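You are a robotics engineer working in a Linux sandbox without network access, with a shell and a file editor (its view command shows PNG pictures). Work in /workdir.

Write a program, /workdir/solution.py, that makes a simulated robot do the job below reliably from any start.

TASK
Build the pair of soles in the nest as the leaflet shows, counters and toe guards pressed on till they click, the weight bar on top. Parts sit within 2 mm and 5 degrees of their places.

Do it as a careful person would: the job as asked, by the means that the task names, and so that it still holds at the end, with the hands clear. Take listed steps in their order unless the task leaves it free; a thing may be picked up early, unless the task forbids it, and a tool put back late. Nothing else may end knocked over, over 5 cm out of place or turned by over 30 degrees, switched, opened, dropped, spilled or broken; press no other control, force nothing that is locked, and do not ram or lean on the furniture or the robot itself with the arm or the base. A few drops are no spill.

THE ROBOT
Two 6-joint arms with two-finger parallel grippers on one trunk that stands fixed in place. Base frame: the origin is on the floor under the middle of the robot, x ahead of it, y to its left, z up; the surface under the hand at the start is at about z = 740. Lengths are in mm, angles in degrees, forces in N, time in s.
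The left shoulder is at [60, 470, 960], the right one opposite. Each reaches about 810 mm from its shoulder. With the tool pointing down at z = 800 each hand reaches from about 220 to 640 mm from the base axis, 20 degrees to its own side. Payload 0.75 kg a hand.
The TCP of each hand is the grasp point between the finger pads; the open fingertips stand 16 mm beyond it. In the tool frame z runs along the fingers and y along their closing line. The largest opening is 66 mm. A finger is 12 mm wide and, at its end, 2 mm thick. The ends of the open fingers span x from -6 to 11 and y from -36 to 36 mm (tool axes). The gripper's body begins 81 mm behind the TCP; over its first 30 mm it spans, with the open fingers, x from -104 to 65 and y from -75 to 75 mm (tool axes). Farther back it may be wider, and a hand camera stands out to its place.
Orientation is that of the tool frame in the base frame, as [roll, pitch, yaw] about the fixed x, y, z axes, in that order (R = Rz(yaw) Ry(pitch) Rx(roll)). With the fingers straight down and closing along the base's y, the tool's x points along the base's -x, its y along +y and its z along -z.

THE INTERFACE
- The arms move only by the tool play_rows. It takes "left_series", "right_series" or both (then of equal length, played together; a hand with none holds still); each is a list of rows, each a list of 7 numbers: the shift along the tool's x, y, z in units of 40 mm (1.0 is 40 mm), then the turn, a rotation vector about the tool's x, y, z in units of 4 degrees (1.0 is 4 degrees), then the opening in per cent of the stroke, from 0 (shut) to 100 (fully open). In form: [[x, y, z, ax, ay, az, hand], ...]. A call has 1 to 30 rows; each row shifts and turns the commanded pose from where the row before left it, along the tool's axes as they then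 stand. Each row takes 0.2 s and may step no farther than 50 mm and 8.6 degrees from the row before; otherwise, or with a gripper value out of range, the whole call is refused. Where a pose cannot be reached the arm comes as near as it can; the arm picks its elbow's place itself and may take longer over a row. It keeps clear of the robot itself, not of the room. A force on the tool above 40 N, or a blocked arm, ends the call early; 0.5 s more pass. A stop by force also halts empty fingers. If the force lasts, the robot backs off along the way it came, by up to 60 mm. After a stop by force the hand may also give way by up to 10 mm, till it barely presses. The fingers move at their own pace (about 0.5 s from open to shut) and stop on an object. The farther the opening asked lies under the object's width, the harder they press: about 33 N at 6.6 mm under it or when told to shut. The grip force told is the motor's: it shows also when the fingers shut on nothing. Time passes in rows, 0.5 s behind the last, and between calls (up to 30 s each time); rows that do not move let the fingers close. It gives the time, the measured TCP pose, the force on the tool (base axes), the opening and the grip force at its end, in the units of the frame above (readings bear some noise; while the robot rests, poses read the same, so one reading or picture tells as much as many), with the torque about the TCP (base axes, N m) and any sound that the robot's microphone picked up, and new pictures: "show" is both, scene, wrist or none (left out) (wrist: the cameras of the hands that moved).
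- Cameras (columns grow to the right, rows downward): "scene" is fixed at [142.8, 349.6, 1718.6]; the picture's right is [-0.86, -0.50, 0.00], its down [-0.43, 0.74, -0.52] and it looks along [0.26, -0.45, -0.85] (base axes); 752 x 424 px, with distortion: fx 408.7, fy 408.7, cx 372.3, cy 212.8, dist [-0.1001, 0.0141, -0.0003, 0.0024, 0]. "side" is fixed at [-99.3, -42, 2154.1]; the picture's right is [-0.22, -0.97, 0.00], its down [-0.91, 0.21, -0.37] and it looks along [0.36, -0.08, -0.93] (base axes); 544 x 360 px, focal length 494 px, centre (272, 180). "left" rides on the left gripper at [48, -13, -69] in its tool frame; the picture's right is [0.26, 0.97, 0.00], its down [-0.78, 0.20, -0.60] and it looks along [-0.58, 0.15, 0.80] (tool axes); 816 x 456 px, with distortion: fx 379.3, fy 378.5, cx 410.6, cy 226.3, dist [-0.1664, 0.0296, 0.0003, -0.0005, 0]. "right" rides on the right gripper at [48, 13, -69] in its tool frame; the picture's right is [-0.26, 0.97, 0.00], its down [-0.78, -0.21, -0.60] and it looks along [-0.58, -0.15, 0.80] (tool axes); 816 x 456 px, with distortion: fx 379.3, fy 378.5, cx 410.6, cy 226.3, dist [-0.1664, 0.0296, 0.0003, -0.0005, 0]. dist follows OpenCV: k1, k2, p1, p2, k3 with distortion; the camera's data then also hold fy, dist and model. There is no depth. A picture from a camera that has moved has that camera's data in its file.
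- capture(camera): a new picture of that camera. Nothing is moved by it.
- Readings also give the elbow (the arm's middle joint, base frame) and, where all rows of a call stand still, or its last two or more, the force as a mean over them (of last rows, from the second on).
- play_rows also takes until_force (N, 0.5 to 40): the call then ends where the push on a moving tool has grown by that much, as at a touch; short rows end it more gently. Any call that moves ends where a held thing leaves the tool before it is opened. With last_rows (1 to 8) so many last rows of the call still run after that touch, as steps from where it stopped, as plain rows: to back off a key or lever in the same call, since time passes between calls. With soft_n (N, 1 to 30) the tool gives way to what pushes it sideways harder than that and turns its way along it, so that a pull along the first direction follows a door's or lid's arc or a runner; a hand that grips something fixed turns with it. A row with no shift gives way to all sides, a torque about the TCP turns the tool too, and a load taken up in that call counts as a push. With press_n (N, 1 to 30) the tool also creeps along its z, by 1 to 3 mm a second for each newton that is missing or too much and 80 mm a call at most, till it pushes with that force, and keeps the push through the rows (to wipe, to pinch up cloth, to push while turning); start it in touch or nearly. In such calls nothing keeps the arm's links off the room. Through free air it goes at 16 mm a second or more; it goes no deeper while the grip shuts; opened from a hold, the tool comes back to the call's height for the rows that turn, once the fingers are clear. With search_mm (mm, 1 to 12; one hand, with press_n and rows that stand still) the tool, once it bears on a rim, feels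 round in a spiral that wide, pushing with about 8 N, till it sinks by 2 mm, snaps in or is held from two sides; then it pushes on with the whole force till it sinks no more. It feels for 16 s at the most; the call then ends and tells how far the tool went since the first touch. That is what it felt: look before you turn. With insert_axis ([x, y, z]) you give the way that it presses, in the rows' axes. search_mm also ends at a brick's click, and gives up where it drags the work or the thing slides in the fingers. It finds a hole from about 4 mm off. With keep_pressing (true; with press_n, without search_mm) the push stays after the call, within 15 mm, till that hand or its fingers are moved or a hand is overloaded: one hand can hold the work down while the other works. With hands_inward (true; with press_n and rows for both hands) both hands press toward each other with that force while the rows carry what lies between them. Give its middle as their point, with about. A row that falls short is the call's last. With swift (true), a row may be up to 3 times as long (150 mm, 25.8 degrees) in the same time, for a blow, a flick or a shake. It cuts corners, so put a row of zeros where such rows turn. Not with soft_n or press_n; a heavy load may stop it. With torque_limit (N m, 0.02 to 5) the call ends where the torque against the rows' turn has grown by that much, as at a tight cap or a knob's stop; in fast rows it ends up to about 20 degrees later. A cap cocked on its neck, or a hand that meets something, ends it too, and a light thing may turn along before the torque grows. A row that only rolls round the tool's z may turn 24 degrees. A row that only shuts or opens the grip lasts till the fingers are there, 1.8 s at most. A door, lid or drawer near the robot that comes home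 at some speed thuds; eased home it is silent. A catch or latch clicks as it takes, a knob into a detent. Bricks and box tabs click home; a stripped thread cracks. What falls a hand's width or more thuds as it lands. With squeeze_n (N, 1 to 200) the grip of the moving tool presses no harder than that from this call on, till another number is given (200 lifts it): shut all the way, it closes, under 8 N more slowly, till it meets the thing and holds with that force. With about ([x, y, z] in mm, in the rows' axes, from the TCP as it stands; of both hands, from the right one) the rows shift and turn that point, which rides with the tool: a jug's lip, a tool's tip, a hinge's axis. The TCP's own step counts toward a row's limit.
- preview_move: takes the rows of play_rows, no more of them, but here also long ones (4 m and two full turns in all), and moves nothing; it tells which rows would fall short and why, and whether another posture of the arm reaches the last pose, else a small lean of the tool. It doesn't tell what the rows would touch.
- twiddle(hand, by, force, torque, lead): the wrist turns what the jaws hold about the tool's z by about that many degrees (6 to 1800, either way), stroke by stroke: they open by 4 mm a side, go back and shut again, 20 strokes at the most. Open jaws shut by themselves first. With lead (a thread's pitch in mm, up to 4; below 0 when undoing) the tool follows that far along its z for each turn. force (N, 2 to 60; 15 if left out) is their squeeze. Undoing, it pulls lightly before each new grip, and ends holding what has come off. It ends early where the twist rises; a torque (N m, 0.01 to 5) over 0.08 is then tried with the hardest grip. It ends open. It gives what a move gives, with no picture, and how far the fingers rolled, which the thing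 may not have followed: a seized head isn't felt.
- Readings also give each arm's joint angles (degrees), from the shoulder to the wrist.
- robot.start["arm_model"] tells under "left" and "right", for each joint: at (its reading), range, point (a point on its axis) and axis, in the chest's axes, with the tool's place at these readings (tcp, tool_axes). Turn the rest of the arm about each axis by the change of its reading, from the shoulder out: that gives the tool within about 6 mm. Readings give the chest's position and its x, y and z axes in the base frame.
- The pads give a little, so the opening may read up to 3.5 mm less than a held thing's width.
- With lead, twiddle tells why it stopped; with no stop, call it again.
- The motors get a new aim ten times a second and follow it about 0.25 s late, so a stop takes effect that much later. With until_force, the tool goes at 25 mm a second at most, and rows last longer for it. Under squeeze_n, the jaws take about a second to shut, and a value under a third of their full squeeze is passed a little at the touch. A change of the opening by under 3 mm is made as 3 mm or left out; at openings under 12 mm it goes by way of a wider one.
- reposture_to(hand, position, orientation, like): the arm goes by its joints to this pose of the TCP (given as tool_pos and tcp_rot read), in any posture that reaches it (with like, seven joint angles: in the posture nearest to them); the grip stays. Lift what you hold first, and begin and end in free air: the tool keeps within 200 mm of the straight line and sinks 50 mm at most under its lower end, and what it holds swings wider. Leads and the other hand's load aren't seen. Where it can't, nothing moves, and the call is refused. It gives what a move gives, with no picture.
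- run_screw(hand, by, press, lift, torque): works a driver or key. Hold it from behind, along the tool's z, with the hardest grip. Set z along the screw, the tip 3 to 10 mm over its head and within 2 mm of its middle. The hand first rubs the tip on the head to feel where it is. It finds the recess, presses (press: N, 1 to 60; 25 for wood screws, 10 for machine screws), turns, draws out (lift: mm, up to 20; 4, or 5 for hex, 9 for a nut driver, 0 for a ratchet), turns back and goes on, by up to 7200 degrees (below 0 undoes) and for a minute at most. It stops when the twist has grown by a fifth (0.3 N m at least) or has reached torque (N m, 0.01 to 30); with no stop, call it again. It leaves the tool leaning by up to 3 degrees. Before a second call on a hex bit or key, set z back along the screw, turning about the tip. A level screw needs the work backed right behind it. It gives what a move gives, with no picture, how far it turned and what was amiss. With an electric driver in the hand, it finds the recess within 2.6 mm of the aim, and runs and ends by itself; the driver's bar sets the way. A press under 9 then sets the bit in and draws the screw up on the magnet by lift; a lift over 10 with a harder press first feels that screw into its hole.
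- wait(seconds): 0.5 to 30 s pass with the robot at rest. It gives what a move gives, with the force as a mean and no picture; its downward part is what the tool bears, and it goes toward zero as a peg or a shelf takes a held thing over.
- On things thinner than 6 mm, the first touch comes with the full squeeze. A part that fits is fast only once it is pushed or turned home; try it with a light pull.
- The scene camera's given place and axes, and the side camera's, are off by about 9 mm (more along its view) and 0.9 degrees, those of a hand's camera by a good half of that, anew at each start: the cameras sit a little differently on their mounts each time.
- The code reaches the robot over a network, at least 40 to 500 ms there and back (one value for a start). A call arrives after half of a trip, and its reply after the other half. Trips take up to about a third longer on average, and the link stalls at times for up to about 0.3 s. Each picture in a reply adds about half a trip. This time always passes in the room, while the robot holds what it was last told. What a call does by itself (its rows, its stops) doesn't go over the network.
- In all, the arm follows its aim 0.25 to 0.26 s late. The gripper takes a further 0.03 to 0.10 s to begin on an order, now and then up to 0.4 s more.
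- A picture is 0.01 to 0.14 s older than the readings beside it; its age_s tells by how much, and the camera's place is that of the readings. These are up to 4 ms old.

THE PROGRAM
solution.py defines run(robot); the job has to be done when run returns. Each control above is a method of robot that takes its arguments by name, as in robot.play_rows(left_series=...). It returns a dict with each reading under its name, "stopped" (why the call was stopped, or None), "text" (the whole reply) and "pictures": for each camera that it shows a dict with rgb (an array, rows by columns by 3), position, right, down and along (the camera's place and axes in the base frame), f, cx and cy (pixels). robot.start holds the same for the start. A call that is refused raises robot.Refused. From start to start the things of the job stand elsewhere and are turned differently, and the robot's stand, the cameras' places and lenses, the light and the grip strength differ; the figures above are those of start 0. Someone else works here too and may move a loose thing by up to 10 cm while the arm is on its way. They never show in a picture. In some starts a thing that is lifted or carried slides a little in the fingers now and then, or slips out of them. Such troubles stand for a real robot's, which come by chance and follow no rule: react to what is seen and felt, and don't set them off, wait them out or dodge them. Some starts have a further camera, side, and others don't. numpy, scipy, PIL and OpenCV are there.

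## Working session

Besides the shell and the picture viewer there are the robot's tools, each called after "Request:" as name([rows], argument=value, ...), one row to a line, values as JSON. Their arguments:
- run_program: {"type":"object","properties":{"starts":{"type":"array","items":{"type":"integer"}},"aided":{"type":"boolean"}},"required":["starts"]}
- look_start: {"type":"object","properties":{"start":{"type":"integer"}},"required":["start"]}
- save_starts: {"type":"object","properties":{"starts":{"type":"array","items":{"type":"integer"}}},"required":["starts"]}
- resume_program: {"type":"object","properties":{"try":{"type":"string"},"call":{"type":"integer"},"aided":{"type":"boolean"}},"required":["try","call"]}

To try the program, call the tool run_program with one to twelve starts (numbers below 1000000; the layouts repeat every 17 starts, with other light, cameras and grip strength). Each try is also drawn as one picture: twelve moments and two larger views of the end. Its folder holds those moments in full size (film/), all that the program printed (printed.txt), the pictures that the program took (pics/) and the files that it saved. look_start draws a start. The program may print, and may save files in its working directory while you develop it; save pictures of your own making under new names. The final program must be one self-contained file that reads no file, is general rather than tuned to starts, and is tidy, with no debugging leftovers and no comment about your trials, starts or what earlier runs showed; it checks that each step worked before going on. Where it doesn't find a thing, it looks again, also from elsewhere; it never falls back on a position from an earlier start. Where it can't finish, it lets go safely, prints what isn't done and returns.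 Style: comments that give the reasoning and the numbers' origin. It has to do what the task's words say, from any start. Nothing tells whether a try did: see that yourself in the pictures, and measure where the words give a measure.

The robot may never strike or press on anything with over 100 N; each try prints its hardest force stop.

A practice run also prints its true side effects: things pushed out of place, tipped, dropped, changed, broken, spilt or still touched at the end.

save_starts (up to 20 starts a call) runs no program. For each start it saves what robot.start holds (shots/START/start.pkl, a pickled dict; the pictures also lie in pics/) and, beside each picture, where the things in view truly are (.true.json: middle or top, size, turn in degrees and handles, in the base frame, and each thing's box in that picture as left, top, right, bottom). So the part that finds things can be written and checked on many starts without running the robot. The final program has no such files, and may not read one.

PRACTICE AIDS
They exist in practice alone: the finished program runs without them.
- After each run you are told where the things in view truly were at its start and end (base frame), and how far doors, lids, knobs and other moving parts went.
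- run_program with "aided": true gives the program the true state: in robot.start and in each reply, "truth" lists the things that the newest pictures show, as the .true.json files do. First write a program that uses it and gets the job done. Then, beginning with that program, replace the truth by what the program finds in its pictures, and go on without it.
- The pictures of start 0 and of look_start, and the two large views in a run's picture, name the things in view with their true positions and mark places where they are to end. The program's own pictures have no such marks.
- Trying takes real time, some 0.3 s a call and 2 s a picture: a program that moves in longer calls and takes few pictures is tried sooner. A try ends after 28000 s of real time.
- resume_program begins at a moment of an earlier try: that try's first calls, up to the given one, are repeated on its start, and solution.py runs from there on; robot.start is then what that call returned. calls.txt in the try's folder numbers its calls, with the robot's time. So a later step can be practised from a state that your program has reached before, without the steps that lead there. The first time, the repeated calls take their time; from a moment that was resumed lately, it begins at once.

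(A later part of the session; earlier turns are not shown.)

```bash
cd /workdir && cat src/c_picture.py src/d_kin.py
```

```text
# ---------------------------------------------------------------- pictures

# Lens and nominal mount of the hand cameras, from the robot's data sheet.
LENS = np.array([[379.3, 0, 410.6], [0, 378.5, 226.3], [0, 0, 1]])
DISTORTION = np.array([-0.1664, 0.0296, 0.0003, -0.0005])
COLUMNS, ROWS = 816, 456

# Colours as (log red/green, log blue/green), with the grey table at zero.
CHROMA = {'tan': (0.41, -0.65), 'teal': (-0.5, -0.04), 'blue': (-0.21, 0.55),
          'orange': (0.70, -0.98), 'red': (1.14, -0.07), 'yellow': (0.21, -1.33)}
FINGER = 255  # the fingers' label in a drawing


def nominal_mount(side):
    y = SIDES[side]
    axes = np.array([[0.256 * y, -0.7758, -0.5766], [0.9667, 0.2053 * y, 0.1528 * y],
                     [0, -0.5966, 0.8025]])
    return frame(rotation(cv2.Rodrigues(axes)[0]), (47.8, -12.7 * y, -69.0))


def project(points):
    """Camera coordinates to pixels. Points far outside the view are held at its border."""
    depth = np.maximum(points[..., 2], 5)
    x, y = np.clip(points[..., 0] / depth, -2, 2), np.clip(points[..., 1] / depth, -1.3, 1.3)
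    k1, k2, p1, p2 = DISTORTION
    r2 = x * x + y * y
    gain = 1 + k1 * r2 + k2 * r2 * r2
    u = x * gain + 2 * p1 * x * y + p2 * (r2 + 2 * x * x)
    v = y * gain + 2 * p2 * x * y + p1 * (r2 + 2 * y * y)
    return np.stack([u, v], -1) * np.diag(LENS)[:2] + LENS[:2, 2]


def onto_level(camera, pixels, z):
    """Where the rays of these pixels meet the level z."""
    plain = cv2.undistortPointsIter(np.array(pixels, float).reshape(-1, 1, 2), LENS, DISTORTION,
                                    None, None, (3, 30, 1e-7)).reshape(-1, 2)
    rays = lift(plain, 1) @ camera[:3, :3].T
    return camera[:3, 3] + rays * ((z - camera[2, 3]) / np.minimum(rays[:, 2:], -0.02))


def in_view(pixels, margin=4):
    return ((pixels > margin) & (pixels < [COLUMNS - margin, ROWS - margin])).all(-1)


def at_pixels(image, pixels):
    index = np.clip(np.rint(pixels).astype(int), 0, [COLUMNS - 1, ROWS - 1])
    return image[index[..., 1], index[..., 0]]


def chroma_of(rgb):
    log = np.log(rgb + 6)  # the offset quiets the noise of dark pixels
    return log[..., ::2] - log[..., 1:2]


def likeness(rgb, look):
    """From 0 to 1, how near the colours are to a coloured look."""
    return np.clip(1.5 - 1.6 * norm(chroma_of(rgb) - CHROMA[look]) / norm(CHROMA[look]), 0, 1)


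def colour_of(look):
    red, blue = np.exp(CHROMA.get(look, (0, 0)))
    return np.array([red, 1, blue]) / norm([red, 1, blue])


def finger_corners(opening, back):
    """Corners (finger, corner, back, xyz) of the tapered fingers, back mm behind their tips."""
    back = np.asarray(back, float)
    inner, outer = opening / 2 - 0.1 + 0.1 * back, opening / 2 + 2.15 + 0.43 * back
    far, near = -1.2 - 0.362 * back, 8.6 + 0.203 * back
    return np.array([[np.c_[x, s * y, 16 - back] for x, y in
                      ((far, inner), (near, inner), (near, outer), (far, outer))] for s in (-1, 1)])


def profiles(image, pixels, normals, reach):
    """The image across each edge point, at half pixels."""
    steps = np.arange(-2 * reach, 2 * reach + 1) / 2
    grid = (pixels[:, None] + normals[:, None] * steps[:, None]).astype('f4')
    return steps, cv2.remap(image, grid[..., 0], grid[..., 1], cv2.INTER_LINEAR,
                            borderMode=cv2.BORDER_REPLICATE)


def best_steps(steps, rgb, weights, gate):
    """The place and strength of the likeliest edge in each profile, near ones preferred.

    An edge is a fall of the colours weighted by weights; gate says how likely it is the right one.
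    """
    steps, falls = steps[6:-6], (rgb[:, 5:-7] - rgb[:, 7:-5]) * weights
    slope, row, top = np.maximum(falls.sum(2), 0), np.arange(len(rgb)), len(steps) - 2
    k = (np.sqrt(slope) * gate * np.exp(-0.4 * (steps / steps[-1]) ** 2)).argmax(1).clip(1, top)
    for _ in range(3):
        k = np.clip(k + (slope[row, k + 1] > slope[row, k]) - (slope[row, k - 1] > slope[row, k]),
                    1, top)
    a, b, c = slope[row, k - 1], slope[row, k], slope[row, k + 1]
    peak = np.clip((a - c) / np.minimum(a - 2 * b + c, -1e-9), -1, 1) / 4
    # The lens blurs light, not grey values, so the bright side bleeds over by up to a pixel.
    ratio = np.log((rgb[row, k + 11] + 6) / (rgb[row, k + 1] + 6)).clip(-1.6, 1.6)
    bleed = 0.55 * np.average(ratio, 1, abs(falls[row, k]) + 1e-6)
    return steps[k] + peak + bleed, b * gate[row, k] * (b >= np.maximum(a, c))


def edge_weights(look, behind):
    """Weights of red, green and blue whose sum falls from a look to the one behind it."""
    if look in CHROMA:
        # Measured square to the background's colour, shadows on the background vanish.
        back = colour_of(behind if behind != look else 'table')
        own = colour_of(look) - back * (back @ colour_of(look))
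        return 2 * own / norm(own)
    if look == 'black' and behind in CHROMA:
        return -edge_weights(behind, 'table')
    return np.full(3, 0.57 if look == 'white' else -0.57)


def edge_cues(rgb, look, backgrounds):
    """The weights and the gate that pick out a look's edges in profiles that run outward."""
    table = {behind: edge_weights(look, behind) for behind in set(backgrounds)}
    weights = np.array([table[behind] for behind in backgrounds])[:, None]
    if look in CHROMA:
        alike = likeness(rgb, look)
        return weights, np.clip(2 * (alike[:, :-12] - alike[:, 12:]) - 0.4, 0, 1)
    if look == 'steel':  # it may be brighter or darker than what is behind it
        weights = weights * np.sign((rgb[:, 7:-5] - rgb[:, 5:-7]).sum(2, keepdims=True))
    return weights, np.clip(2 - norm(chroma_of(rgb[:, :-12])) / 0.2, 0, 1)


class Edges:
    """Points of a shape paired with the picture's edges."""

    def __init__(self, points, pixels, normals, expected, reach):
        self.points, self.pixels, self.normals, self.expected = points, pixels, normals, expected
        self.scale = max(reach / 4, 0.7)  # misses beyond this many pixels count less and less

    def misses(self, seen):
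        """Pixels by which the model, at this pose in the camera's frame, lies off the edges."""
        return ((project(apply(seen, self.points)) - self.pixels) * self.normals).sum(1)

    def hits(self, seen):
        """The number of points found where the model has them, to a pixel or a third of a mm."""
        close = np.maximum(1, LENS[0, 0] / 3 / norm(apply(seen, self.points)))
        miss = self.misses(seen)
        rim = np.clip(np.median(np.r_[miss, 0]), -0.6, 0.6)  # from the camera's own blur
        return int((abs(miss - rim) < close).sum())

    def evidence(self, seen):
        """Normal equations for a twist of the thing."""
        miss, scale = self.misses(seen), self.scale
        slope = np.stack([(self.misses(seen @ shift(*step)) - miss) * 100
                          for step in np.eye(3) / 100], 1)
        # Blur and shadow make a thing look a little larger or smaller. That unknown rim of about
        # 0.4 px is solved for and dropped, lest it be taken for a change of distance.
        rows = np.c_[slope, np.cross(self.points, slope), np.ones(len(miss))]
        # Neighbouring points err alike, so many of them tell little more than a few dozen.
        weight = 1 / (1 + (miss / scale) ** 2) / (0.25 * scale ** 2 * (1 + len(miss) / 40))
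        full, pull = rows.T @ (rows * weight[:, None]), rows.T @ (miss * weight)
        link = full[:6, 6] / (full[6, 6] + 1 / 0.4 ** 2)
        return full[:6, :6] - np.outer(link, full[6, :6]), pull[:6] - link * pull[6]


def white_balance(images):
    """The gains that turn the commonest colour, the table's, to grey."""
    pixels = np.vstack([rgb[::4, ::4].reshape(-1, 3) for rgb in images]).astype('f4')
    pixels = pixels[(pixels.min(1) > 50) & (pixels.max(1) < 240)]
    chroma = np.log(pixels[:, ::2] / pixels[:, 1:2])
    common = np.median(chroma, 0)
    for radius in (0.2, 0.1, 0.05, 0.05):
        common = np.median(chroma[norm(chroma - common) < radius], 0)
    return np.exp([-common[0], 0, -common[1]]).astype('f4')


def find_mount(side, opening, images):
    """The camera's place on the hand, from the outline of the open fingers.

    In the median of several pictures the room blurs away and the fingers stay sharp.
    """
    image = cv2.GaussianBlur(np.median(images, 0).astype('f4'), (0, 0), 0.7)
    lines, outward = [], []
    for sign, finger in zip((-1, 1), finger_corners(opening, np.linspace(0, 36, 19))):
        lines += [finger[0, 1:], finger[2, 1:], np.linspace(*finger[:2, 0], 10)[1:-1]]
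        outward += [(-1, 0, 0)] * 18 + [(1, sign, 0)] * 18 + [(0, 0, 1)] * 8
    points, along = np.vstack(lines), np.vstack([np.gradient(line, axis=0) for line in lines])

    def outline(seen):
        pixels = project(apply(seen, points))
        normals = (project(apply(seen, points + along / 100)) - pixels)[:, ::-1] * [1, -1]
        out = project(apply(seen, points + np.divide(outward, 100))) - pixels
        return pixels, normals * (np.sign((normals * out).sum(1)) / norm(normals))[:, None]

    nominal = inverse(nominal_mount(side))
    grid = np.mgrid[-12:13, -12:13, -26:27:2].reshape(3, -1).T  # some 4 times the mounts' scatter
    pixels, normals = project(apply(nominal, points) + grid[:, None]), outline(nominal)[1]
    log = np.log(image.mean(2) + 10)
    contrast = at_pixels(log, pixels + 5 * normals) - at_pixels(log, pixels - 5 * normals)
    seen = shift(*grid[contrast.clip(-0.5, 0.8).sum(1).argmax()]) @ nominal
    prior = np.diag(spread(8, 0.35) ** -2)
    for reach in (12, 8, 5, 3, 3):
        pixels, normals = outline(seen)
        place, strength = best_steps(*profiles(image, pixels, normals, reach + 3), -0.57,
                                     np.ones((len(points), 4 * reach + 1)))
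        found = (strength > 6) & in_view(pixels)
        edges = Edges(points[found], (pixels + normals * place[:, None])[found], normals[found],
                      len(points), reach)
        for _ in range(3):
            weight, pull = edges.evidence(seen)
            pull = pull + prior @ to_twist(inverse(nominal) @ seen)
            seen = seen @ from_twist(-np.linalg.solve(weight + prior, pull))
    return inverse(seen)


class Picture:
    """A hand camera's picture with the arm's readings at that moment."""

    def __init__(self, arm, rgb, joints, opening):
        self.side, self.mount, self.joints, self.opening = arm.side, arm.mount, joints, opening
        self.wobble, self.found, self.ignored = np.zeros(6), {}, set()
        self.fingers = np.zeros((ROWS, COLUMNS), 'u1')
        for corners in finger_corners(self.opening, np.arange(0, 66, 4)):
            pixels = project(apply(inverse(self.mount), corners)).astype('i4')
            for k in range(pixels.shape[1] - 1):
                cv2.fillConvexPoly(self.fingers, cv2.convexHull(pixels[:, k:k + 2].reshape(-1, 2)),
                                   FINGER)
        self.fingers = cv2.dilate(self.fingers, np.ones((5, 5)))
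        self.blind = self.fingers.copy()  # where it is no use searching for parts
        self.image = cv2.GaussianBlur((rgb * arm.balance).astype('f4'), (0, 0), 0.7)

    def table_grey(self):
        pixels = self.image[::8, ::8][self.fingers[::8, ::8] == 0]
        return np.percentile(np.r_[pixels[norm(chroma_of(pixels)) < 0.08, 1], 140], 65)

    def draw(self, camera, scene):
        """Labels of the scene's (thing, pose) pairs: twice their number from 1, plus 1 on top faces.

        The camera looks down, so painting the slices from low to high hides what is behind.
        """
        cuts = []
        for number, (thing, pose) in enumerate(scene, 1):
            seen = inverse(camera) @ pose
            pixels = project(apply(seen, thing.shape.cloud))
            if not in_view(pixels, -10).any() or seen[2, 3] < -thing.shape.radius:
                continue
            pixels, first = np.rint(pixels * 8).astype('i4'), 0
            for z, contours, top in thing.shape.slices:
                ends = first + np.cumsum([0] + [len(c) for c in contours])
                cuts.append((pose[2, 3] + z, 2 * number + int(top),
                             [pixels[a:b] for a, b in zip(ends, ends[1:])]))
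                first = ends[-1]
        labels = np.zeros((ROWS, COLUMNS), 'u1')
        for _, label, polygons in sorted(cuts, key=lambda cut: cut[0]):
            cv2.fillPoly(labels, polygons, label, shift=3)
        return labels | self.fingers

    def edges(self, camera, scene, labels, index, reach):
        """Looks for one thing's visible edges within reach pixels of where the scene has them."""
        shape, seen, number = scene[index][0].shape, inverse(camera) @ scene[index][1], index + 1
        points = apply(seen, shape.edge)
        pixels = project(points)
        along = project(points + shape.along @ seen[:3, :3].T / 100) - pixels
        normals = along[..., ::-1] * [1, -1] / (norm(along)[..., None] + 1e-12)
        sides = [at_pixels(labels, pixels + normals * step) for step in (-1.9, 1.9)]
        own = [(s == 2 * number + 1) if shape.by_rims else (s // 2 == number) for s in sides]
        normals *= (own[0] * 1 - own[1])[..., None]
        beyond = np.einsum('nkc,nkjc->nkj', normals, pixels[:, None] - pixels[:, :, None]).max(2)
        inside, outside = (at_pixels(labels, pixels + normals * step) for step in (-3.5, 3.5))
        # Far or grazing views of an edge, and edges next to a finger, are left out.
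        keep = ((own[0] != own[1]) & (beyond < 0.05) & in_view(pixels) & (norm(points) < 520)
                & (-points @ camera[2, :3] > 0.42 * norm(points))
                & (inside != FINGER) & (outside != FINGER))
        looks = np.array(['table'] + [thing.shape.look for thing, _ in scene] + [''] * FINGER)
        if shape.look == 'black':  # its top is the plate's grey; only its sides stand out there
            keep &= (looks[outside // 2] != 'plate') | (shape.edge[..., 2] == 0)
        keep &= keep.cumsum(1) <= 1 + (shape.edge.shape[1] > 2)
        if not keep.any():
            return Edges(np.zeros((0, 3)), np.zeros((0, 2)), np.zeros((0, 2)), 0, reach)
        pixels, normals = pixels[keep], normals[keep]
        steps, rgb = profiles(self.image, pixels, normals, reach + 3)
        place, strength = best_steps(steps, rgb, *edge_cues(rgb, shape.look, looks[outside[keep] // 2]))
        pixels = pixels + normals * place[:, None]
        found = (strength > 4) & (at_pixels(self.fingers, pixels) == 0)
        return Edges(shape.edge[keep][found], pixels[found], normals[found], len(found), reach)


# ---------------------------------------------------------------- kinematics

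def read_pose(reply, side):
    roll, pitch, yaw = np.radians(reply[side + '_tcp_rot'])
    turn = rotation([0, 0, yaw]) @ rotation([0, pitch, 0]) @ rotation([roll, 0, 0])
    return frame(turn, reply[side + '_tool_pos'])


def about_y(angle):
    c, s = np.cos(angle), np.sin(angle)
    return np.array([[c, 0, s], [0, 1, 0], [-s, 0, c]])


def about_z(angle):
    c, s = np.cos(angle), np.sin(angle)
    return np.array([[c, -s, 0], [s, c, 0], [0, 0, 1]])


class Linkage:
    """An arm as its motors read it: waist, shoulder, elbow and a wrist of three meeting axes."""

    def __init__(self, start, side):
        model = start['arm_model'][side]
        points = np.array(model['point'])
        upper = points[3] - points[1]
        self.shoulder = points[1] + start['chest position']
        self.upper, self.fore = norm(upper), norm(points[5] - points[3])
        self.hand = norm(model['tcp'] - points[5])
        # The upper arm is cranked, and leans by that much where the shoulder reads zero.
        rise = points[5] - points[3]
        self.crank = (np.arccos(rise[2] / self.fore) - np.arccos(upper @ rise / self.upper / self.fore)
                      - model['at'][1] * DEG)
        self.low, self.high = np.radians(model['range'])[[0, 1, 3, 4, 5, 6]].T

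    def elbow_and_wrist(self, q):
        waist = about_z(q[0])
        elbow = self.shoulder + self.upper * waist @ about_y(q[1] + self.crank)[:, 2]
        return elbow, elbow + self.fore * waist @ about_y(q[1] + q[2])[:, 2]

    def pose(self, q):
        turn = about_z(q[0]) @ about_y(q[1] + q[2]) @ about_z(q[3]) @ about_y(q[4]) @ about_z(q[5])
        return frame(turn, self.elbow_and_wrist(q)[1] + self.hand * turn[:, 2])

    def solve(self, pose):
        """The joints for a pose, with the elbow up and the wrist bent down; None out of reach."""
        x, y, z = pose[:3, 3] - self.hand * pose[:3, 2] - self.shoulder
        cosine = (x * x + y * y + z * z - self.upper ** 2 - self.fore ** 2) / (
            2 * self.upper * self.fore)
        if abs(cosine) > 1:
            return None
        bend = np.arccos(cosine)
        rise = np.arctan2(np.hypot(x, y), z) - np.arctan2(self.fore * np.sin(bend),
                                                          self.upper + self.fore * cosine)
        waist = np.arctan2(y, x)
        rest = (about_z(waist) @ about_y(rise + bend)).T @ pose[:3, :3]
        return np.array([waist, rise - self.crank, bend + self.crank,
                         np.arctan2(rest[1, 2], rest[0, 2]), np.arccos(np.clip(rest[2, 2], -1, 1)),
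                         np.arctan2(rest[2, 1], -rest[2, 0])])


class Calibration:
    """How the true hand differs from the readings: a twist of the arm's base, zero errors of
    joints 2 to 5, and a twist of the hand. Those of joints 1 and 6 are part of the twists."""

    SPREAD = np.r_[spread((8, 8, 3), (0.4, 0.4, 1.5)), np.array([0.5, 0.5, 3, 2]) * DEG,
                   spread((0.7, 0.7, 1), (0.25, 0.25, 4))]

    def __init__(self, linkage):
        self.linkage, self.value, self.prior = linkage, np.zeros(16), np.zeros(16)

    def parts(self, value):
        shoulder = self.linkage.shoulder
        return (shift(*shoulder) @ from_twist(value[:6]) @ shift(*-shoulder),
                np.r_[0, value[6:10], 0], from_twist(value[10:]))

    def hand(self, joints, change=0.0):
        base, zero, tool = self.parts(self.value + change)
        return base @ self.linkage.pose(joints + zero) @ tool

    def joints(self, hand):
        base, zero, tool = self.parts(self.value)
        joints = self.linkage.solve(inverse(base) @ hand @ inverse(tool))
        return None if joints is None else wrap(joints - zero)

    def slopes(self, joints):
        back = inverse(self.hand(joints))
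        return np.array([to_twist(back @ self.hand(joints, d)) for d in np.eye(16) / 1e4]).T * 1e4

    def offset(self):
        return self.value - self.prior

    def correct(self, step):
        self.value = self.value + step
```

```bash
cd /workdir && cat src/e_map.py src/f_arm.py
```

```text
# ---------------------------------------------------------------- the map

class Thing:
    """A thing and its estimated pose: value is in the room, or in the hand while it is held."""

    def __init__(self, name, pose=np.eye(4)):
        self.name, self.shape = name, SHAPES[name]
        self.kind = name.removeprefix('left ').removeprefix('right ')
        self.foot = name.split()[0] if name != self.kind else None
        self.value = self.prior = pose
        self.holder = self.grasp = None  # the arm that holds it, and how

    @property
    def pose(self):
        return self.holder.hand @ self.value if self.holder else self.value

    def offset(self):
        return to_twist(inverse(self.prior) @ self.value)

    def correct(self, step):
        self.value = self.value @ from_twist(step)


class Map:
    """Both arms' calibrations and all things' poses, estimated together from picture edges.

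    It is a Kalman filter whose update is iterated: fit() moves the values to suit some pictures
    and the priors, commit() makes the result the new priors.
    """

    WOBBLE = spread(0.3, 0.08)  # what the calibration leaves unexplained in a single picture

    def __init__(self, calibrations):
        self.calibrations, self.things, self.slots = calibrations, [], {}
        self.covariance = self.posterior = np.zeros((0, 0))
        for calibration in calibrations.values():
            self.reset(calibration, Calibration.SPREAD)

    def reset(self, node, deviation):
        """Forgets what is known of a node but its value, which is now known to this deviation."""
        if node not in self.slots:
            self.slots[node] = len(self.covariance) + np.arange(len(deviation))
            self.covariance = np.pad(self.covariance, (0, len(deviation)))
        slot = self.slots[node]
        self.covariance[slot] = self.covariance[:, slot] = 0
        self.covariance[slot, slot] = deviation ** 2
        node.prior = node.value

    def loosen(self, node, deviation):
        self.covariance[self.slots[node], self.slots[node]] += deviation ** 2

    def put(self, thing, value, deviation, holder=None):
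        if thing not in self.things:
            self.things.append(thing)
        thing.value, thing.holder, thing.shape = value, holder, SHAPES[thing.name]
        self.reset(thing, deviation)

    def forget(self, thing):
        thing.value, thing.holder, thing.shape = thing.pose, None, SHAPES[thing.name]
        if thing in self.things:
            self.things.remove(thing)
        self.reset(thing, spread(1, 1))

    def hand(self, picture):
        return self.calibrations[picture.side].hand(picture.joints) @ from_twist(picture.wobble)

    def camera(self, picture):
        return self.hand(picture) @ picture.mount

    def cameras(self, pictures):
        return [self.camera(picture) for picture in pictures]

    def seen(self, picture, thing):
        """The thing's pose in the camera's frame."""
        if thing.holder and thing.holder.side == picture.side:
            return inverse(picture.mount) @ thing.value
        return inverse(self.camera(picture)) @ thing.pose

    def match(self, picture, reach, only=None):
        """Pairs things with edges. reach is in pixels, one number or a function of the thing."""
        camera = self.camera(picture)
        scene = [(thing, camera @ self.seen(picture, thing)) for thing in self.things]
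        labels = picture.draw(camera, scene)
        for number, (thing, _) in enumerate(scene):
            if (only is None or thing in only) and thing not in picture.ignored:
                pixels = reach(thing) if callable(reach) else reach
                picture.found[thing] = picture.edges(camera, scene, labels, number, pixels)

    def step(self, pictures):
        """One Gauss-Newton step on all values and on each picture's wobble."""
        size = len(self.covariance)
        matrix = np.zeros((size + 6 * len(pictures),) * 2)
        matrix[:size, :size] = np.linalg.inv(self.covariance)
        offsets = np.concatenate([node.offset() for node in self.slots])
        vector = np.r_[matrix[:size, :size] @ offsets,
                       np.concatenate([p.wobble / self.WOBBLE ** 2 for p in pictures])]
        for k, picture in enumerate(pictures):
            calibration, own = self.calibrations[picture.side], size + 6 * k + np.arange(6)
            matrix[own, own] += self.WOBBLE ** -2
            of_hand = np.c_[calibration.slopes(picture.joints), np.eye(6)]
            for thing, edges in picture.found.items():
                if len(edges.points) < 6 or thing in picture.ignored:
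                    continue
                seen, slopes, slot = self.seen(picture, thing), np.eye(6), self.slots[thing]
                if not thing.holder:
                    slopes = np.c_[slopes, -adjoint(inverse(picture.mount @ seen)) @ of_hand]
                    slot = np.r_[slot, self.slots[calibration], own]
                weight, pull = edges.evidence(seen)
                matrix[np.ix_(slot, slot)] += slopes.T @ weight @ slopes
                vector[slot] += slopes.T @ pull
        posterior = np.linalg.inv(matrix)
        step = -posterior @ vector
        self.posterior = (posterior + posterior.T)[:size, :size] / 2
        for node, slot in self.slots.items():
            node.correct(step[slot])
        for picture, change in zip(pictures, step[size:].reshape(-1, 6)):
            picture.wobble = picture.wobble + change

    def fit(self, pictures, reaches, only=None):
        for reach in reaches:
            for picture in pictures:
                self.match(picture, reach, only)
            self.step(pictures)
            self.step(pictures)

    def commit(self):
        self.covariance = self.posterior.copy()
        for node in self.slots:
            node.prior = node.value

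    def revert(self, pictures):
        for picture in pictures:
            picture.wobble = np.zeros(6)
        for node in self.slots:
            node.value = node.prior

    def support(self, pictures, thing):
        """How many of the thing's edge points the pictures confirm, and how many they should."""
        pairs = [(p.found[thing], self.seen(p, thing)) for p in pictures if thing in p.found]
        return sum(e.hits(seen) for e, seen in pairs), sum(e.expected for e, _ in pairs)


# ---------------------------------------------------------------- an arm

STROKE = 66.0
DOWN = np.diag([-1.0, 1, -1])
TIP = np.array([2.5, 0, 16])  # middle of the fingers' ends, in the tool's frame
# The gripper's body from the data sheet, and the camera that stands out of it.
BODY = np.vstack([np.mgrid[-104:65:7j, -75:75:7j, -111:-81:2j].reshape(3, -1).T,
                  np.mgrid[-45:45:3j, -45:45:3j, -200:-140:3j].reshape(3, -1).T,
                  [(x, y, z) for x, z in ((65, -56), (32, -81)) for y in (-35, 0, 35)]])
# The robot keeps these points off its own base, which stands behind x = 200 and below z = 832.
HULL = np.vstack([BODY, np.mgrid[-10:12:2j, -40:40:2j, -81:16:5j].reshape(3, -1).T])


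class Setback(Exception):
    """A step did not work out; the part is looked for and tried anew."""


def hand_pose(at, heading=0.0, pitch=0.0):
    """The hand with its fingers down, closing along a level line, and leaning about that line.

    At heading 0 the camera looks ahead, and a positive pitch points the fingers ahead too.
    """
    return frame(about_z(heading) @ DOWN @ about_y(-pitch), at)


def heading_of(hand):
    return np.arctan2(-hand[0, 1], hand[1, 1])


def raised(pose, height):
    return shift(z=height) @ pose


class Arm:
    """Moves one arm through poses of the map, and takes its pictures.

    Friction holds each joint still within a band round what it is sent. So a moving joint is sent
    ahead by half that band, and back into its middle at the end, lest it creep on. What is
    still left after a descent, mostly the sag, is kept as the joints' bias.
    """

    # Measured per joint: the swing that frees it from sticking, how its stops then scatter,
    # and its spring in N mm per radian.
    SWING = np.array([0.65, 0, 1.0, 1.3, 1.3, 2.0]) * DEG
    SCATTER = np.array([0.09, 0, 0.17, 0.15, 0.18, 0.22]) * DEG
    SPRING = np.array([43, 265, 227, 12, 45, 10]) * 1000.0

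    def __init__(self, robot, side):
        self.robot, self.side, self.linkage = robot, side, Linkage(robot.start, side)
        self.calibration = Calibration(self.linkage)
        self.mount, self.balance = nominal_mount(side), np.ones(3, 'f4')
        self.grip = STROKE  # the opening last asked for
        self.bias, self.usual_bias = np.zeros(6), np.zeros(6)
        self.snapped = False
        self.read(robot.start)
        self.aim = self.sent = self.joints
        self.command = self.reading

    def read(self, reply):
        self.reading, self.reply = read_pose(reply, self.side), reply
        self.joints = self.linkage.solve(self.reading)
        self.opening, self.squeeze = reply[self.side + '_width'], reply[self.side + '_grasp_force']
        self.push = reply[self.side + '_force'][2]
        self.snapped |= 'heard: snap' in reply.get('text', '')

    def trust_reading(self, moved=True):
        """Takes the place where the free hand has come to rest as the one it was aimed at."""
        self.aim, self.bias = self.joints, np.clip(self.sent - self.joints, -2 * DEG, 2 * DEG)
        self.usual_bias += 0.4 * moved * (self.bias - self.usual_bias)  # evens out the scatter

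    @property
    def hand(self):
        return self.calibration.hand(self.joints)

    def bearing(self, hand):
        return np.arctan2(*(hand[:3, 3] - self.linkage.shoulder)[1::-1])

    def solve(self, hand, spare=8 * DEG):
        """The joints for a pose, or None unless each has some range to spare.

        A nearly straight elbow is avoided too, since the arm can't correct outward from there.
        """
        joints = self.calibration.joints(hand)
        if (joints is None or joints[2] - self.linkage.crank < min(5 * spare, 20 * DEG)
                or (joints < self.linkage.low + spare).any()
                or (joints > self.linkage.high - spare).any()):
            return None
        x, _, z = apply(self.linkage.pose(joints), HULL).T - spare / DEG
        return None if ((x < 200) & (z < 832)).any() else joints

    def slopes(self, joints, points):
        """How these points of the hand move with each joint: (joint, point, xyz) in mm per radian."""
        here = apply(self.calibration.hand(joints), points)
        return np.array([apply(self.calibration.hand(joints + step), points) - here
                         for step in np.eye(6) / 1e4]) * 1e4

    def give(self, joints, force):
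        """How far the joints' springs must be wound for the fingertips to push straight down."""
        return -force * self.slopes(joints, TIP[None])[:, 0, 2] / self.SPRING

    def between(self, start, end, pace):
        """Poses along a straight line, at most pace mm and 7.5 degrees apart.

        The hand turns the way round that the wrist's range allows, and a held part stays level.
        """
        first, last_ = (self.bearing(p) + wrap(heading_of(p) - self.bearing(p)) for p in (start, end))
        lean = about_z(-first) @ start[:3, :3]
        change = to_twist(frame(lean.T @ about_z(-last_) @ end[:3, :3]))[3:]
        way = end[:3, 3] - start[:3, 3]
        count = int(max(norm(way) / pace, np.hypot(last_ - first, norm(change)) / (7.5 * DEG))) + 1
        return [frame(about_z(first + t * (last_ - first)) @ lean @ rotation(t * change),
                      start[:3, 3] + t * way) for t in np.arange(1, count + 1) / count]

    def line(self, hands, pace=36):
        """Poses from the present aim through these ones."""
        corners = [self.calibration.hand(self.aim), *hands]
        return [pose for a, b in zip(corners, corners[1:]) for pose in self.between(a, b, pace)]

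    def band(self, joints):
        """Half the band of each joint, as measured; the shoulder's grows with the arm's leverage."""
        wrist = self.linkage.elbow_and_wrist(joints)[1] - self.linkage.shoulder
        shoulder = np.interp(norm(wrist[:2]), (250, 600), (0.45, 1.0))
        return np.array([0.14, shoulder, 0.27, 0.19, 0.3, 0.28]) * DEG

    def send(self, targets, grip=None, show=False, **options):
        """Sends the joints through these targets, a row or more each."""
        self.grip = self.grip if grip is None else grip
        rows = []
        for self.sent in targets:
            goal = self.linkage.pose(self.sent)
            whole = to_twist(inverse(self.command) @ goal)
            for left in range(int(max(norm(whole[:3]) / 49, norm(whole[3:]) / (8.5 * DEG))) + 1, 0, -1):
                step = to_twist(inverse(self.command) @ goal) / left
                self.command = self.command @ from_twist(step)
                step = step / spread(40, 4) * (abs(step) > 1e-9)
                rows.append([*map(float, step), min(100.0, float(100 * self.grip / STROKE))])
        for first in range(0, len(rows), 30):
            pictured = {'show': 'wrist'} if show and first + 30 >= len(rows) else {}
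            self.read(self.robot.play_rows(**{self.side + '_series': rows[first:first + 30]},
                                           **pictured, **options))
            if self.reply['stopped'] or 'out of reach' in self.reply['text']:
                self.aim = self.sent = self.joints  # the robot now commands the measured pose
                self.command = self.reading
                raise Setback(self.reply['stopped'] or 'the arm fell short')

    def drive(self, aims, **options):
        """Takes the joints through these angles, and leaves them at rest."""
        steps = np.diff([self.aim, *aims], axis=0)
        targets = [aim + self.bias + self.band(aim) * np.clip(step / (0.1 * DEG), -1, 1)
                   for aim, step in zip(aims, steps)]
        self.send([*targets, targets[-1], aims[-1] + self.bias], **options)
        self.aim = aims[-1]

    def play(self, hands, **options):
        aims = [self.solve(hand, 0.0) for hand in hands]
        if any(aim is None for aim in aims):
            raise Setback('a pose is out of reach')
        self.drive(aims, **options)

    def set_grip(self, opening, **options):
        self.send([self.sent], opening, **options)

    def move(self, *hands, **options):
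        """Moves through free air."""
        self.play(self.line(hands), **options)

    def land(self, *hands, drop=20, **options):
        """Moves through free air, and comes down on the last pose from drop mm above it."""
        self.bias = self.usual_bias.copy()
        self.play(self.line([*hands[:-1], raised(hands[-1], drop)])
                  + [raised(hands[-1], drop * share) for share in (0.8, 0.45, 0.15, 0)], **options)
        self.trust_reading()

    def lower(self, goal, **options):
        """Comes straight down from a landing, 4 mm a row."""
        self.play(self.line([goal], 4), **options)

    def dip(self, level):
        """Lowers the TCP to a level by the shoulder alone, which adds no sideways scatter.

        Gives whether it got there. 4 mm sent and not gone are a push of some 5 N.
        """
        slope = self.slopes(self.joints, np.zeros((1, 3)))[1, 0, 2]
        left = self.hand[2, 3] - level + 4
        while left > 0.1 and self.hand[2, 3] > level + 0.6:
            step = min(max(0.85 * (self.hand[2, 3] - level), 1.2), left)
            self.drive([self.aim - np.eye(6)[1] * step / slope])
            left -= step
            note('   dip', self.hand[2, 3] - level, self.push)
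        return self.hand[2, 3] <= level + 0.6

    def true_up(self, goal, points, height, tolerance, dipping=False):
        """Brings these points of the hand over where the goal has them, height mm up, give or take 2.

        A landing scatters by a mm or two, and a joint that is sent a small step either sticks or
        jumps. So a joint is swung back and forth instead, anew until it stops well, and the
        others are left alone, since each one that moves adds its scatter. With dipping, the aim
        allows for the slant of the dip that follows. Gives whether the hand had to move.
        """
        wanted = apply(raised(goal, height), points)
        for attempt in range(20):
            error, slopes = wanted - apply(self.hand, points), self.slopes(self.joints, points)
            slant = dipping * slopes[1] * [1, 1, 0] / -slopes[1, :, 2].mean()  # per mm of dip
            low = error[:, 2].max()
            error = (error - slant * (height - 1 - low)) * [1, 1, 0]
            miss = norm(error).max()
            note('   servo', error.mean(0)[:2], miss, -low)
            if abs(low) > 2 or miss > 4 + norm(points - points.mean(0)).max() / 50:
                self.land(raised(goal, height), drop=12)
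            elif miss < tolerance + 0.03 * attempt:
                return attempt > 0
            else:
                change = self.fewest_joints(slopes, error + [0, 0, low])
                swung = change != 0
                target = np.where(swung, self.joints + change + self.usual_bias, self.sent)
                edge = target + swung * self.band(self.joints)
                self.send([edge - self.SWING * swung, edge, edge, target])
                self.trust_reading(swung)
        raise Setback('the hand does not settle')

    def fewest_joints(self, slopes, error):
        """The change of those few joints that leave the least error, their own scatter included."""
        slopes, error = (slopes * [1, 1, 0.25]).reshape(6, -1).T, error * [1, 1, 0.25]  # height matters less
        options = []
        for count in (1, 2, 3):
            for chosen in map(list, itertools.combinations((0, 2, 3, 4, 5), count)):
                # A hand that tilts by a degree counts like an error of 0.3 mm.
                rows = np.vstack([slopes[:, chosen], np.eye(count) * 17 * len(error) ** 0.5])
                wanted = np.r_[error.ravel(), np.zeros(count)]
                change = np.zeros(6)
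                change[chosen] = np.linalg.lstsq(rows, wanted, rcond=None)[0]
                options.append((((rows @ change[chosen] - wanted) ** 2).sum()
                                + ((slopes * self.SCATTER)[:, chosen] ** 2).sum() / 2, change))
        return min(options, key=lambda option: option[0])[1]

    def press(self, most):
        """Pushes straight down, 5 N harder each time up to most or to a snap, and eases off again."""
        start, give = self.aim, self.give(self.joints, 1.0)
        for force in range(10, most + 1, 5):
            self.drive([start + give * (force - 2.5), start + give * force])
            note('   press', force, self.reply[self.side + '_force'], self.hand[:3, 3], self.snapped)
            if self.snapped or self.push > 31:  # the robot stops at 40 N
                break
        self.drive([start + give * force / 2, self.joints])

    def snapshot(self):
        """The newest picture with the readings that go with it."""
        pictures = self.reply.get('pictures') or {}
        if self.side not in pictures:
            pictures = self.robot.capture(camera=self.side)['pictures']
        return pictures[self.side]['rgb'], self.joints, self.opening
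```

```bash
cd /workdir && cat src/g_find.py src/h_room.py
```

```text
# ---------------------------------------------------------------- finding things

def period_of(kind):
    """The turn after which a thing looks the same; next to none for a round one."""
    return {'heel cushion': 1e-9, 'side pad': 1e-9, 'ball pad': np.pi, 'shank': np.pi,
            'weight bar': np.pi}.get(kind, 2 * np.pi)


def relief(cue, valid, soft):
    """From -1 to 1, how the cue stands out from its near surroundings."""
    around = cv2.GaussianBlur(cue * valid, (0, 0), 2.5) / (cv2.GaussianBlur(valid, (0, 0), 2.5) + 1e-6)
    return np.tanh((cue - around) / soft) * valid


def shank_coloured(rgb, picture):
    """A shank is 0.4 times as bright as the table, and more where it glints; cloth is far darker."""
    grey = rgb[..., 1] / picture.table_grey()
    return (grey > 0.2) & (grey < 0.72) & (norm(chroma_of(rgb)) < 0.17)


def candidates(picture, camera, thing, level, known):
    """Poses on a level at which the thing's outline correlates with the picture seen from above."""
    shape, look = thing.shape, thing.shape.look
    step = np.clip(shape.radius / 20, 1.2, 3)
    z, contours, _ = shape.slices[len(shape.slices) // 3] if look == 'blue' else next(
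        cut for cut in shape.slices if cut[2])
    corner = camera[:2, 3] + 200 * camera[:2, 2] - 360
    cells = np.mgrid[:720:step, :720:step].transpose(2, 1, 0) + corner
    points = apply(inverse(camera), lift(cells.reshape(-1, 2), level + z)).reshape(len(cells), -1, 3)
    pixels = project(points).astype('f4')
    valid = (in_view(pixels) & (at_pixels(picture.blind, pixels) == 0)
             & (norm(points) < 2.1 * (camera[2, 3] - level))).astype('f4')
    rgb = cv2.remap(picture.image, pixels[..., 0], pixels[..., 1], cv2.INTER_LINEAR)
    grey = np.log(rgb.mean(2) + 10)
    if look in CHROMA:
        alike = likeness(rgb, look).astype('f4')
        cue, wanted = relief(alike, valid, 0.15), valid * alike > 0.6
    elif look == 'steel':  # it mirrors the light or the dark, so only its edges are sure
        slope = np.minimum(np.hypot(*np.gradient(grey)), 0.06)
        cue, wanted = relief(slope, cv2.erode(valid, None), 0.02), valid > 0
    else:
        plain = (grey if look == 'white' else -grey) - 0.6 * norm(chroma_of(rgb))
        if look == 'black':  # the outlines of known things would drown a faint shank
            labels = picture.draw(camera, [(other, other.pose) for other in known])
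            valid *= at_pixels(cv2.morphologyEx(labels, cv2.MORPH_GRADIENT, None), pixels) == 0
            labels = at_pixels(labels, pixels)
            for label in np.unique(labels[valid > 0]):
                plain[labels == label] -= np.median(plain[(labels == label) & (valid > 0)])
        cue, wanted = relief(plain, valid, 0.08), valid > 0
    if wanted.sum() < 30:
        return []
    rows, columns = (slice(max(0, k.min() - 20), k.max() + 20) for k in wanted.nonzero())
    cue, cells = cue[rows, columns], cells[rows, columns]
    fitting = shank_coloured(rgb[rows, columns], picture).astype('f4')
    half = int(shape.radius / step) + 7
    best, best_yaw = np.zeros_like(cue), np.zeros_like(cue)
    for yaw in np.arange(0, period_of(thing.kind), 2 * step / shape.radius):
        mask = np.zeros((8 * half + 4,) * 2, 'u1')
        polygons = [np.rint((c @ about_z(-yaw)[:2, :2] / step + half) * 4 + 1.5).astype('i4')
                    for c in contours]
        if look == 'steel':
            cv2.polylines(mask, polygons, True, 255, 7)
        else:
            cv2.fillPoly(mask, polygons, 255)
        mask = cv2.resize(mask, None, fx=0.25, fy=0.25, interpolation=cv2.INTER_AREA).astype('f4')
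        template = mask - cv2.GaussianBlur(mask, (0, 0), 2.5)
        score = cv2.filter2D(cue, -1, template / abs(template).sum(), borderType=cv2.BORDER_CONSTANT)
        if look == 'black':
            score *= cv2.filter2D(fitting, -1, mask / mask.sum()) > 0.7
        best_yaw[score > best] = yaw
        best = np.maximum(best, score)
    peaks = np.argwhere((best == cv2.dilate(best, np.ones((7, 7)))) & (best > 0.15))
    peaks = sorted(map(tuple, peaks), key=lambda peak: -best[peak])[:20 if look == 'black' else 5]
    return [flat(*cells[peak], level, best_yaw[peak]) for peak in peaks]


class Sighting:
    """A thing fitted to one picture alone, from a first guess, among the things already known."""

    def __init__(self, picture, camera, thing, guess, deviation, known):
        self.picture, self.pose = picture, guess
        near = [(other, other.pose) for other in known if other is not thing and norm(
            other.pose[:2, 3] - guess[:2, 3]) < other.shape.radius + thing.shape.radius + 20]
        prior, first = np.diag(deviation ** -2), min(16, thing.shape.radius * 160 / norm(
            camera[:3, 3] - guess[:3, 3]))
        for reach in (first, 0.8 * first, 0.6 * first, 0.4 * first, 3, 3):
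            scene = [(thing, self.pose)] + near
            labels = picture.draw(camera, scene)
            self.edges = picture.edges(camera, scene, labels, 0, max(3, round(reach)))
            if len(self.edges.points) < 0.2 * len(thing.shape.edge):
                break
            for _ in range(2):
                weight, pull = self.edges.evidence(inverse(camera) @ self.pose)
                pull = pull + prior @ to_twist(inverse(guess) @ self.pose)
                self.pose = self.pose @ from_twist(-np.linalg.solve(weight + prior, pull))
        self.hits = self.edges.hits(inverse(camera) @ self.pose)
        self.share = self.hits / max(self.edges.expected, 0.6 * len(thing.shape.edge))
        self.worth = self.share ** 4
        if thing.kind in RECESS:
            # Nuts and prints can have a small part's outline, but not its even face.
            face = picture.image[cv2.erode((labels == 3).astype('u1'), None) > 0]
            dark, bright = np.percentile(face.max(1), [15, 85]) if len(face) else (0, 255)
            self.worth *= np.clip((0.3 - np.log((bright + 10) / (dark + 10))) / 0.12, 0, 1)
            if thing.kind == 'shank' and self.worth:
                self.worth *= shank_coloured(np.median(face, 0), picture)


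def sightings(pictures, cameras, thing, level, deviation, known):
    """Groups of sightings that agree on a place, each with its best one first."""
    found = [Sighting(picture, camera, thing, guess, deviation, known)
             for picture, camera in zip(pictures, cameras)
             for guess in candidates(picture, camera, thing, level, known)]
    groups, period = [], period_of(thing.kind)
    for sighting in sorted(found, key=lambda s: -s.worth):
        if sighting.worth < 0.04:
            break
        group = next((g for g in groups if norm(g[0].pose[:2, 3] - sighting.pose[:2, 3])
                      < 12 + thing.shape.radius / 5), None)
        if group is None:
            groups.append([sighting])
        elif (abs(wrap(yaw_of(group[0].pose) - yaw_of(sighting.pose), period)) < 0.3
              and all(other.picture is not sighting.picture for other in group)):
            group.append(sighting)
    return groups

# ---------------------------------------------------------------- free space

CELL = 2.0
CELLS = np.mgrid[100:900:CELL, -800:800:CELL].transpose(1, 2, 0)


def at_cells(grid, points):
    index = np.rint((points[..., :2] - CELLS[0, 0]) / CELL).astype(int)
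    index = np.clip(index, 0, np.subtract(grid.shape, 1))
    return grid[index[..., 0], index[..., 1]]


def heights(things):
    """The height of these things over each cell of the table."""
    grid = np.full(CELLS.shape[:2], TABLE, 'f4')
    cuts = []
    for thing in things:
        for z, contours, _ in [(0, [thing.shape.outline[:, :2]], False), *thing.shape.slices]:
            contours = [apply(thing.pose, lift(c, z)) for c in contours]
            cuts.append((contours[0][:, 2].mean(), contours))
    for z, contours in sorted(cuts, key=lambda cut: cut[0]):
        polygons = [np.rint((c[:, 1::-1] - CELLS[0, 0, ::-1]) / CELL * 8).astype('i4')
                    for c in contours]
        cv2.fillPoly(grid, polygons, float(z), shift=3)
    return grid


def grown(grid, margin):
    size = 2 * round(margin / CELL) + 1
    return cv2.dilate(grid, cv2.getStructuringElement(cv2.MORPH_ELLIPSE, (size, size)))


def finger_points(opening):
    corners = finger_corners(opening, [0, 3, 6, 10, 15, 20, 27, 35, 45, 60, 80])
    corners[..., 0] -= 2.3 * (corners[..., 0] < 0)  # the pads reach past the visible far edge
    return np.vstack([(corners + share * (np.roll(corners, 1, 1) - corners)).reshape(-1, 3)
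                      for share in (0, 0.33, 0.67)])


def footprint(thing, pose):
    """Points all over the underside of a thing at a pose."""
    outline = thing.shape.outline
    shares = [1] if thing.kind in WALLS else np.linspace(0.05, 1, 8)
    return apply(pose, np.vstack([outline * share for share in shares]))


def gap(points, others):
    """The distance of each point from the nearest other one, seen from above."""
    return cKDTree(others[:, :2]).query(points[:, :2])[0]


class Leaflet:
    """The board behind the nest: A3 in a frame, leaning back by 31 degrees from its lower edge."""

    HALF, HEIGHT, LEAN = 215.0, 262.0, 0.6

    def __init__(self, pictures, cameras, nest_pose):
        # Its paper is warmer in colour than the table; the edges are where that contrast is best.
        warmth = [np.clip(chroma_of(picture.image) @ [1, -1], 0, 0.2) for picture in pictures]

        def contrast(pose, points, inward):
            total = 0
            for picture, camera, image in zip(pictures, cameras, warmth):
                pair = project(apply(inverse(camera) @ pose, [points + inward, points - inward]))
                seen = (in_view(pair) & (at_pixels(picture.fingers, pair) == 0)).all(0)
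                total += [1, -1] @ at_pixels(image, pair) @ seen
            return total

        foot = np.linspace((0, -150, 0), (0, 150, 0), 30)
        ahead = nest_pose @ shift(z=TABLE - POCKET_FLOOR)
        self.pose = max((ahead @ flat(x, 0, 0, yaw * DEG) for x in range(180, 380, 3)
                         for yaw in range(-12, 13, 2)), key=lambda p: contrast(p, foot, [6, 0, 0]))
        side = np.outer(np.linspace(5, 150, 20), [self.LEAN, 0, 1])
        out = np.repeat([(0, 1, 0), (0, -1, 0)], 20, 0)
        self.pose = max((self.pose @ shift(y=y) for y in range(-120, 121, 3)), key=lambda p: contrast(
            p, np.vstack([side, side]) + self.HALF * out, -5 * out))

    def blot_out(self, picture, camera):
        """Keeps the search off the printed parts, which begin 20 mm up the board."""
        corners = [(self.LEAN * z, self.HALF * y, z) for y, z in (
            (1, 20), (-1, 20), (-1, self.HEIGHT), (1, self.HEIGHT), (1, 20))]
        border = np.vstack([np.linspace(a, b, 20) for a, b in zip(corners, corners[1:])])
        border = apply(inverse(camera) @ self.pose, border)
        if border[:, 2].max() > 50:
            cv2.fillPoly(picture.blind, [project(border[border[:, 2] > 50]).astype('i4')], 255)

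    def touches(self, points, margin):
        x, y, z = apply(inverse(self.pose), points).T
        return bool(((abs(y) < self.HALF + margin) & (z < self.HEIGHT + margin)
                     & (x > self.LEAN * z - margin) & (x < self.LEAN * self.HEIGHT + 40)).any())
```

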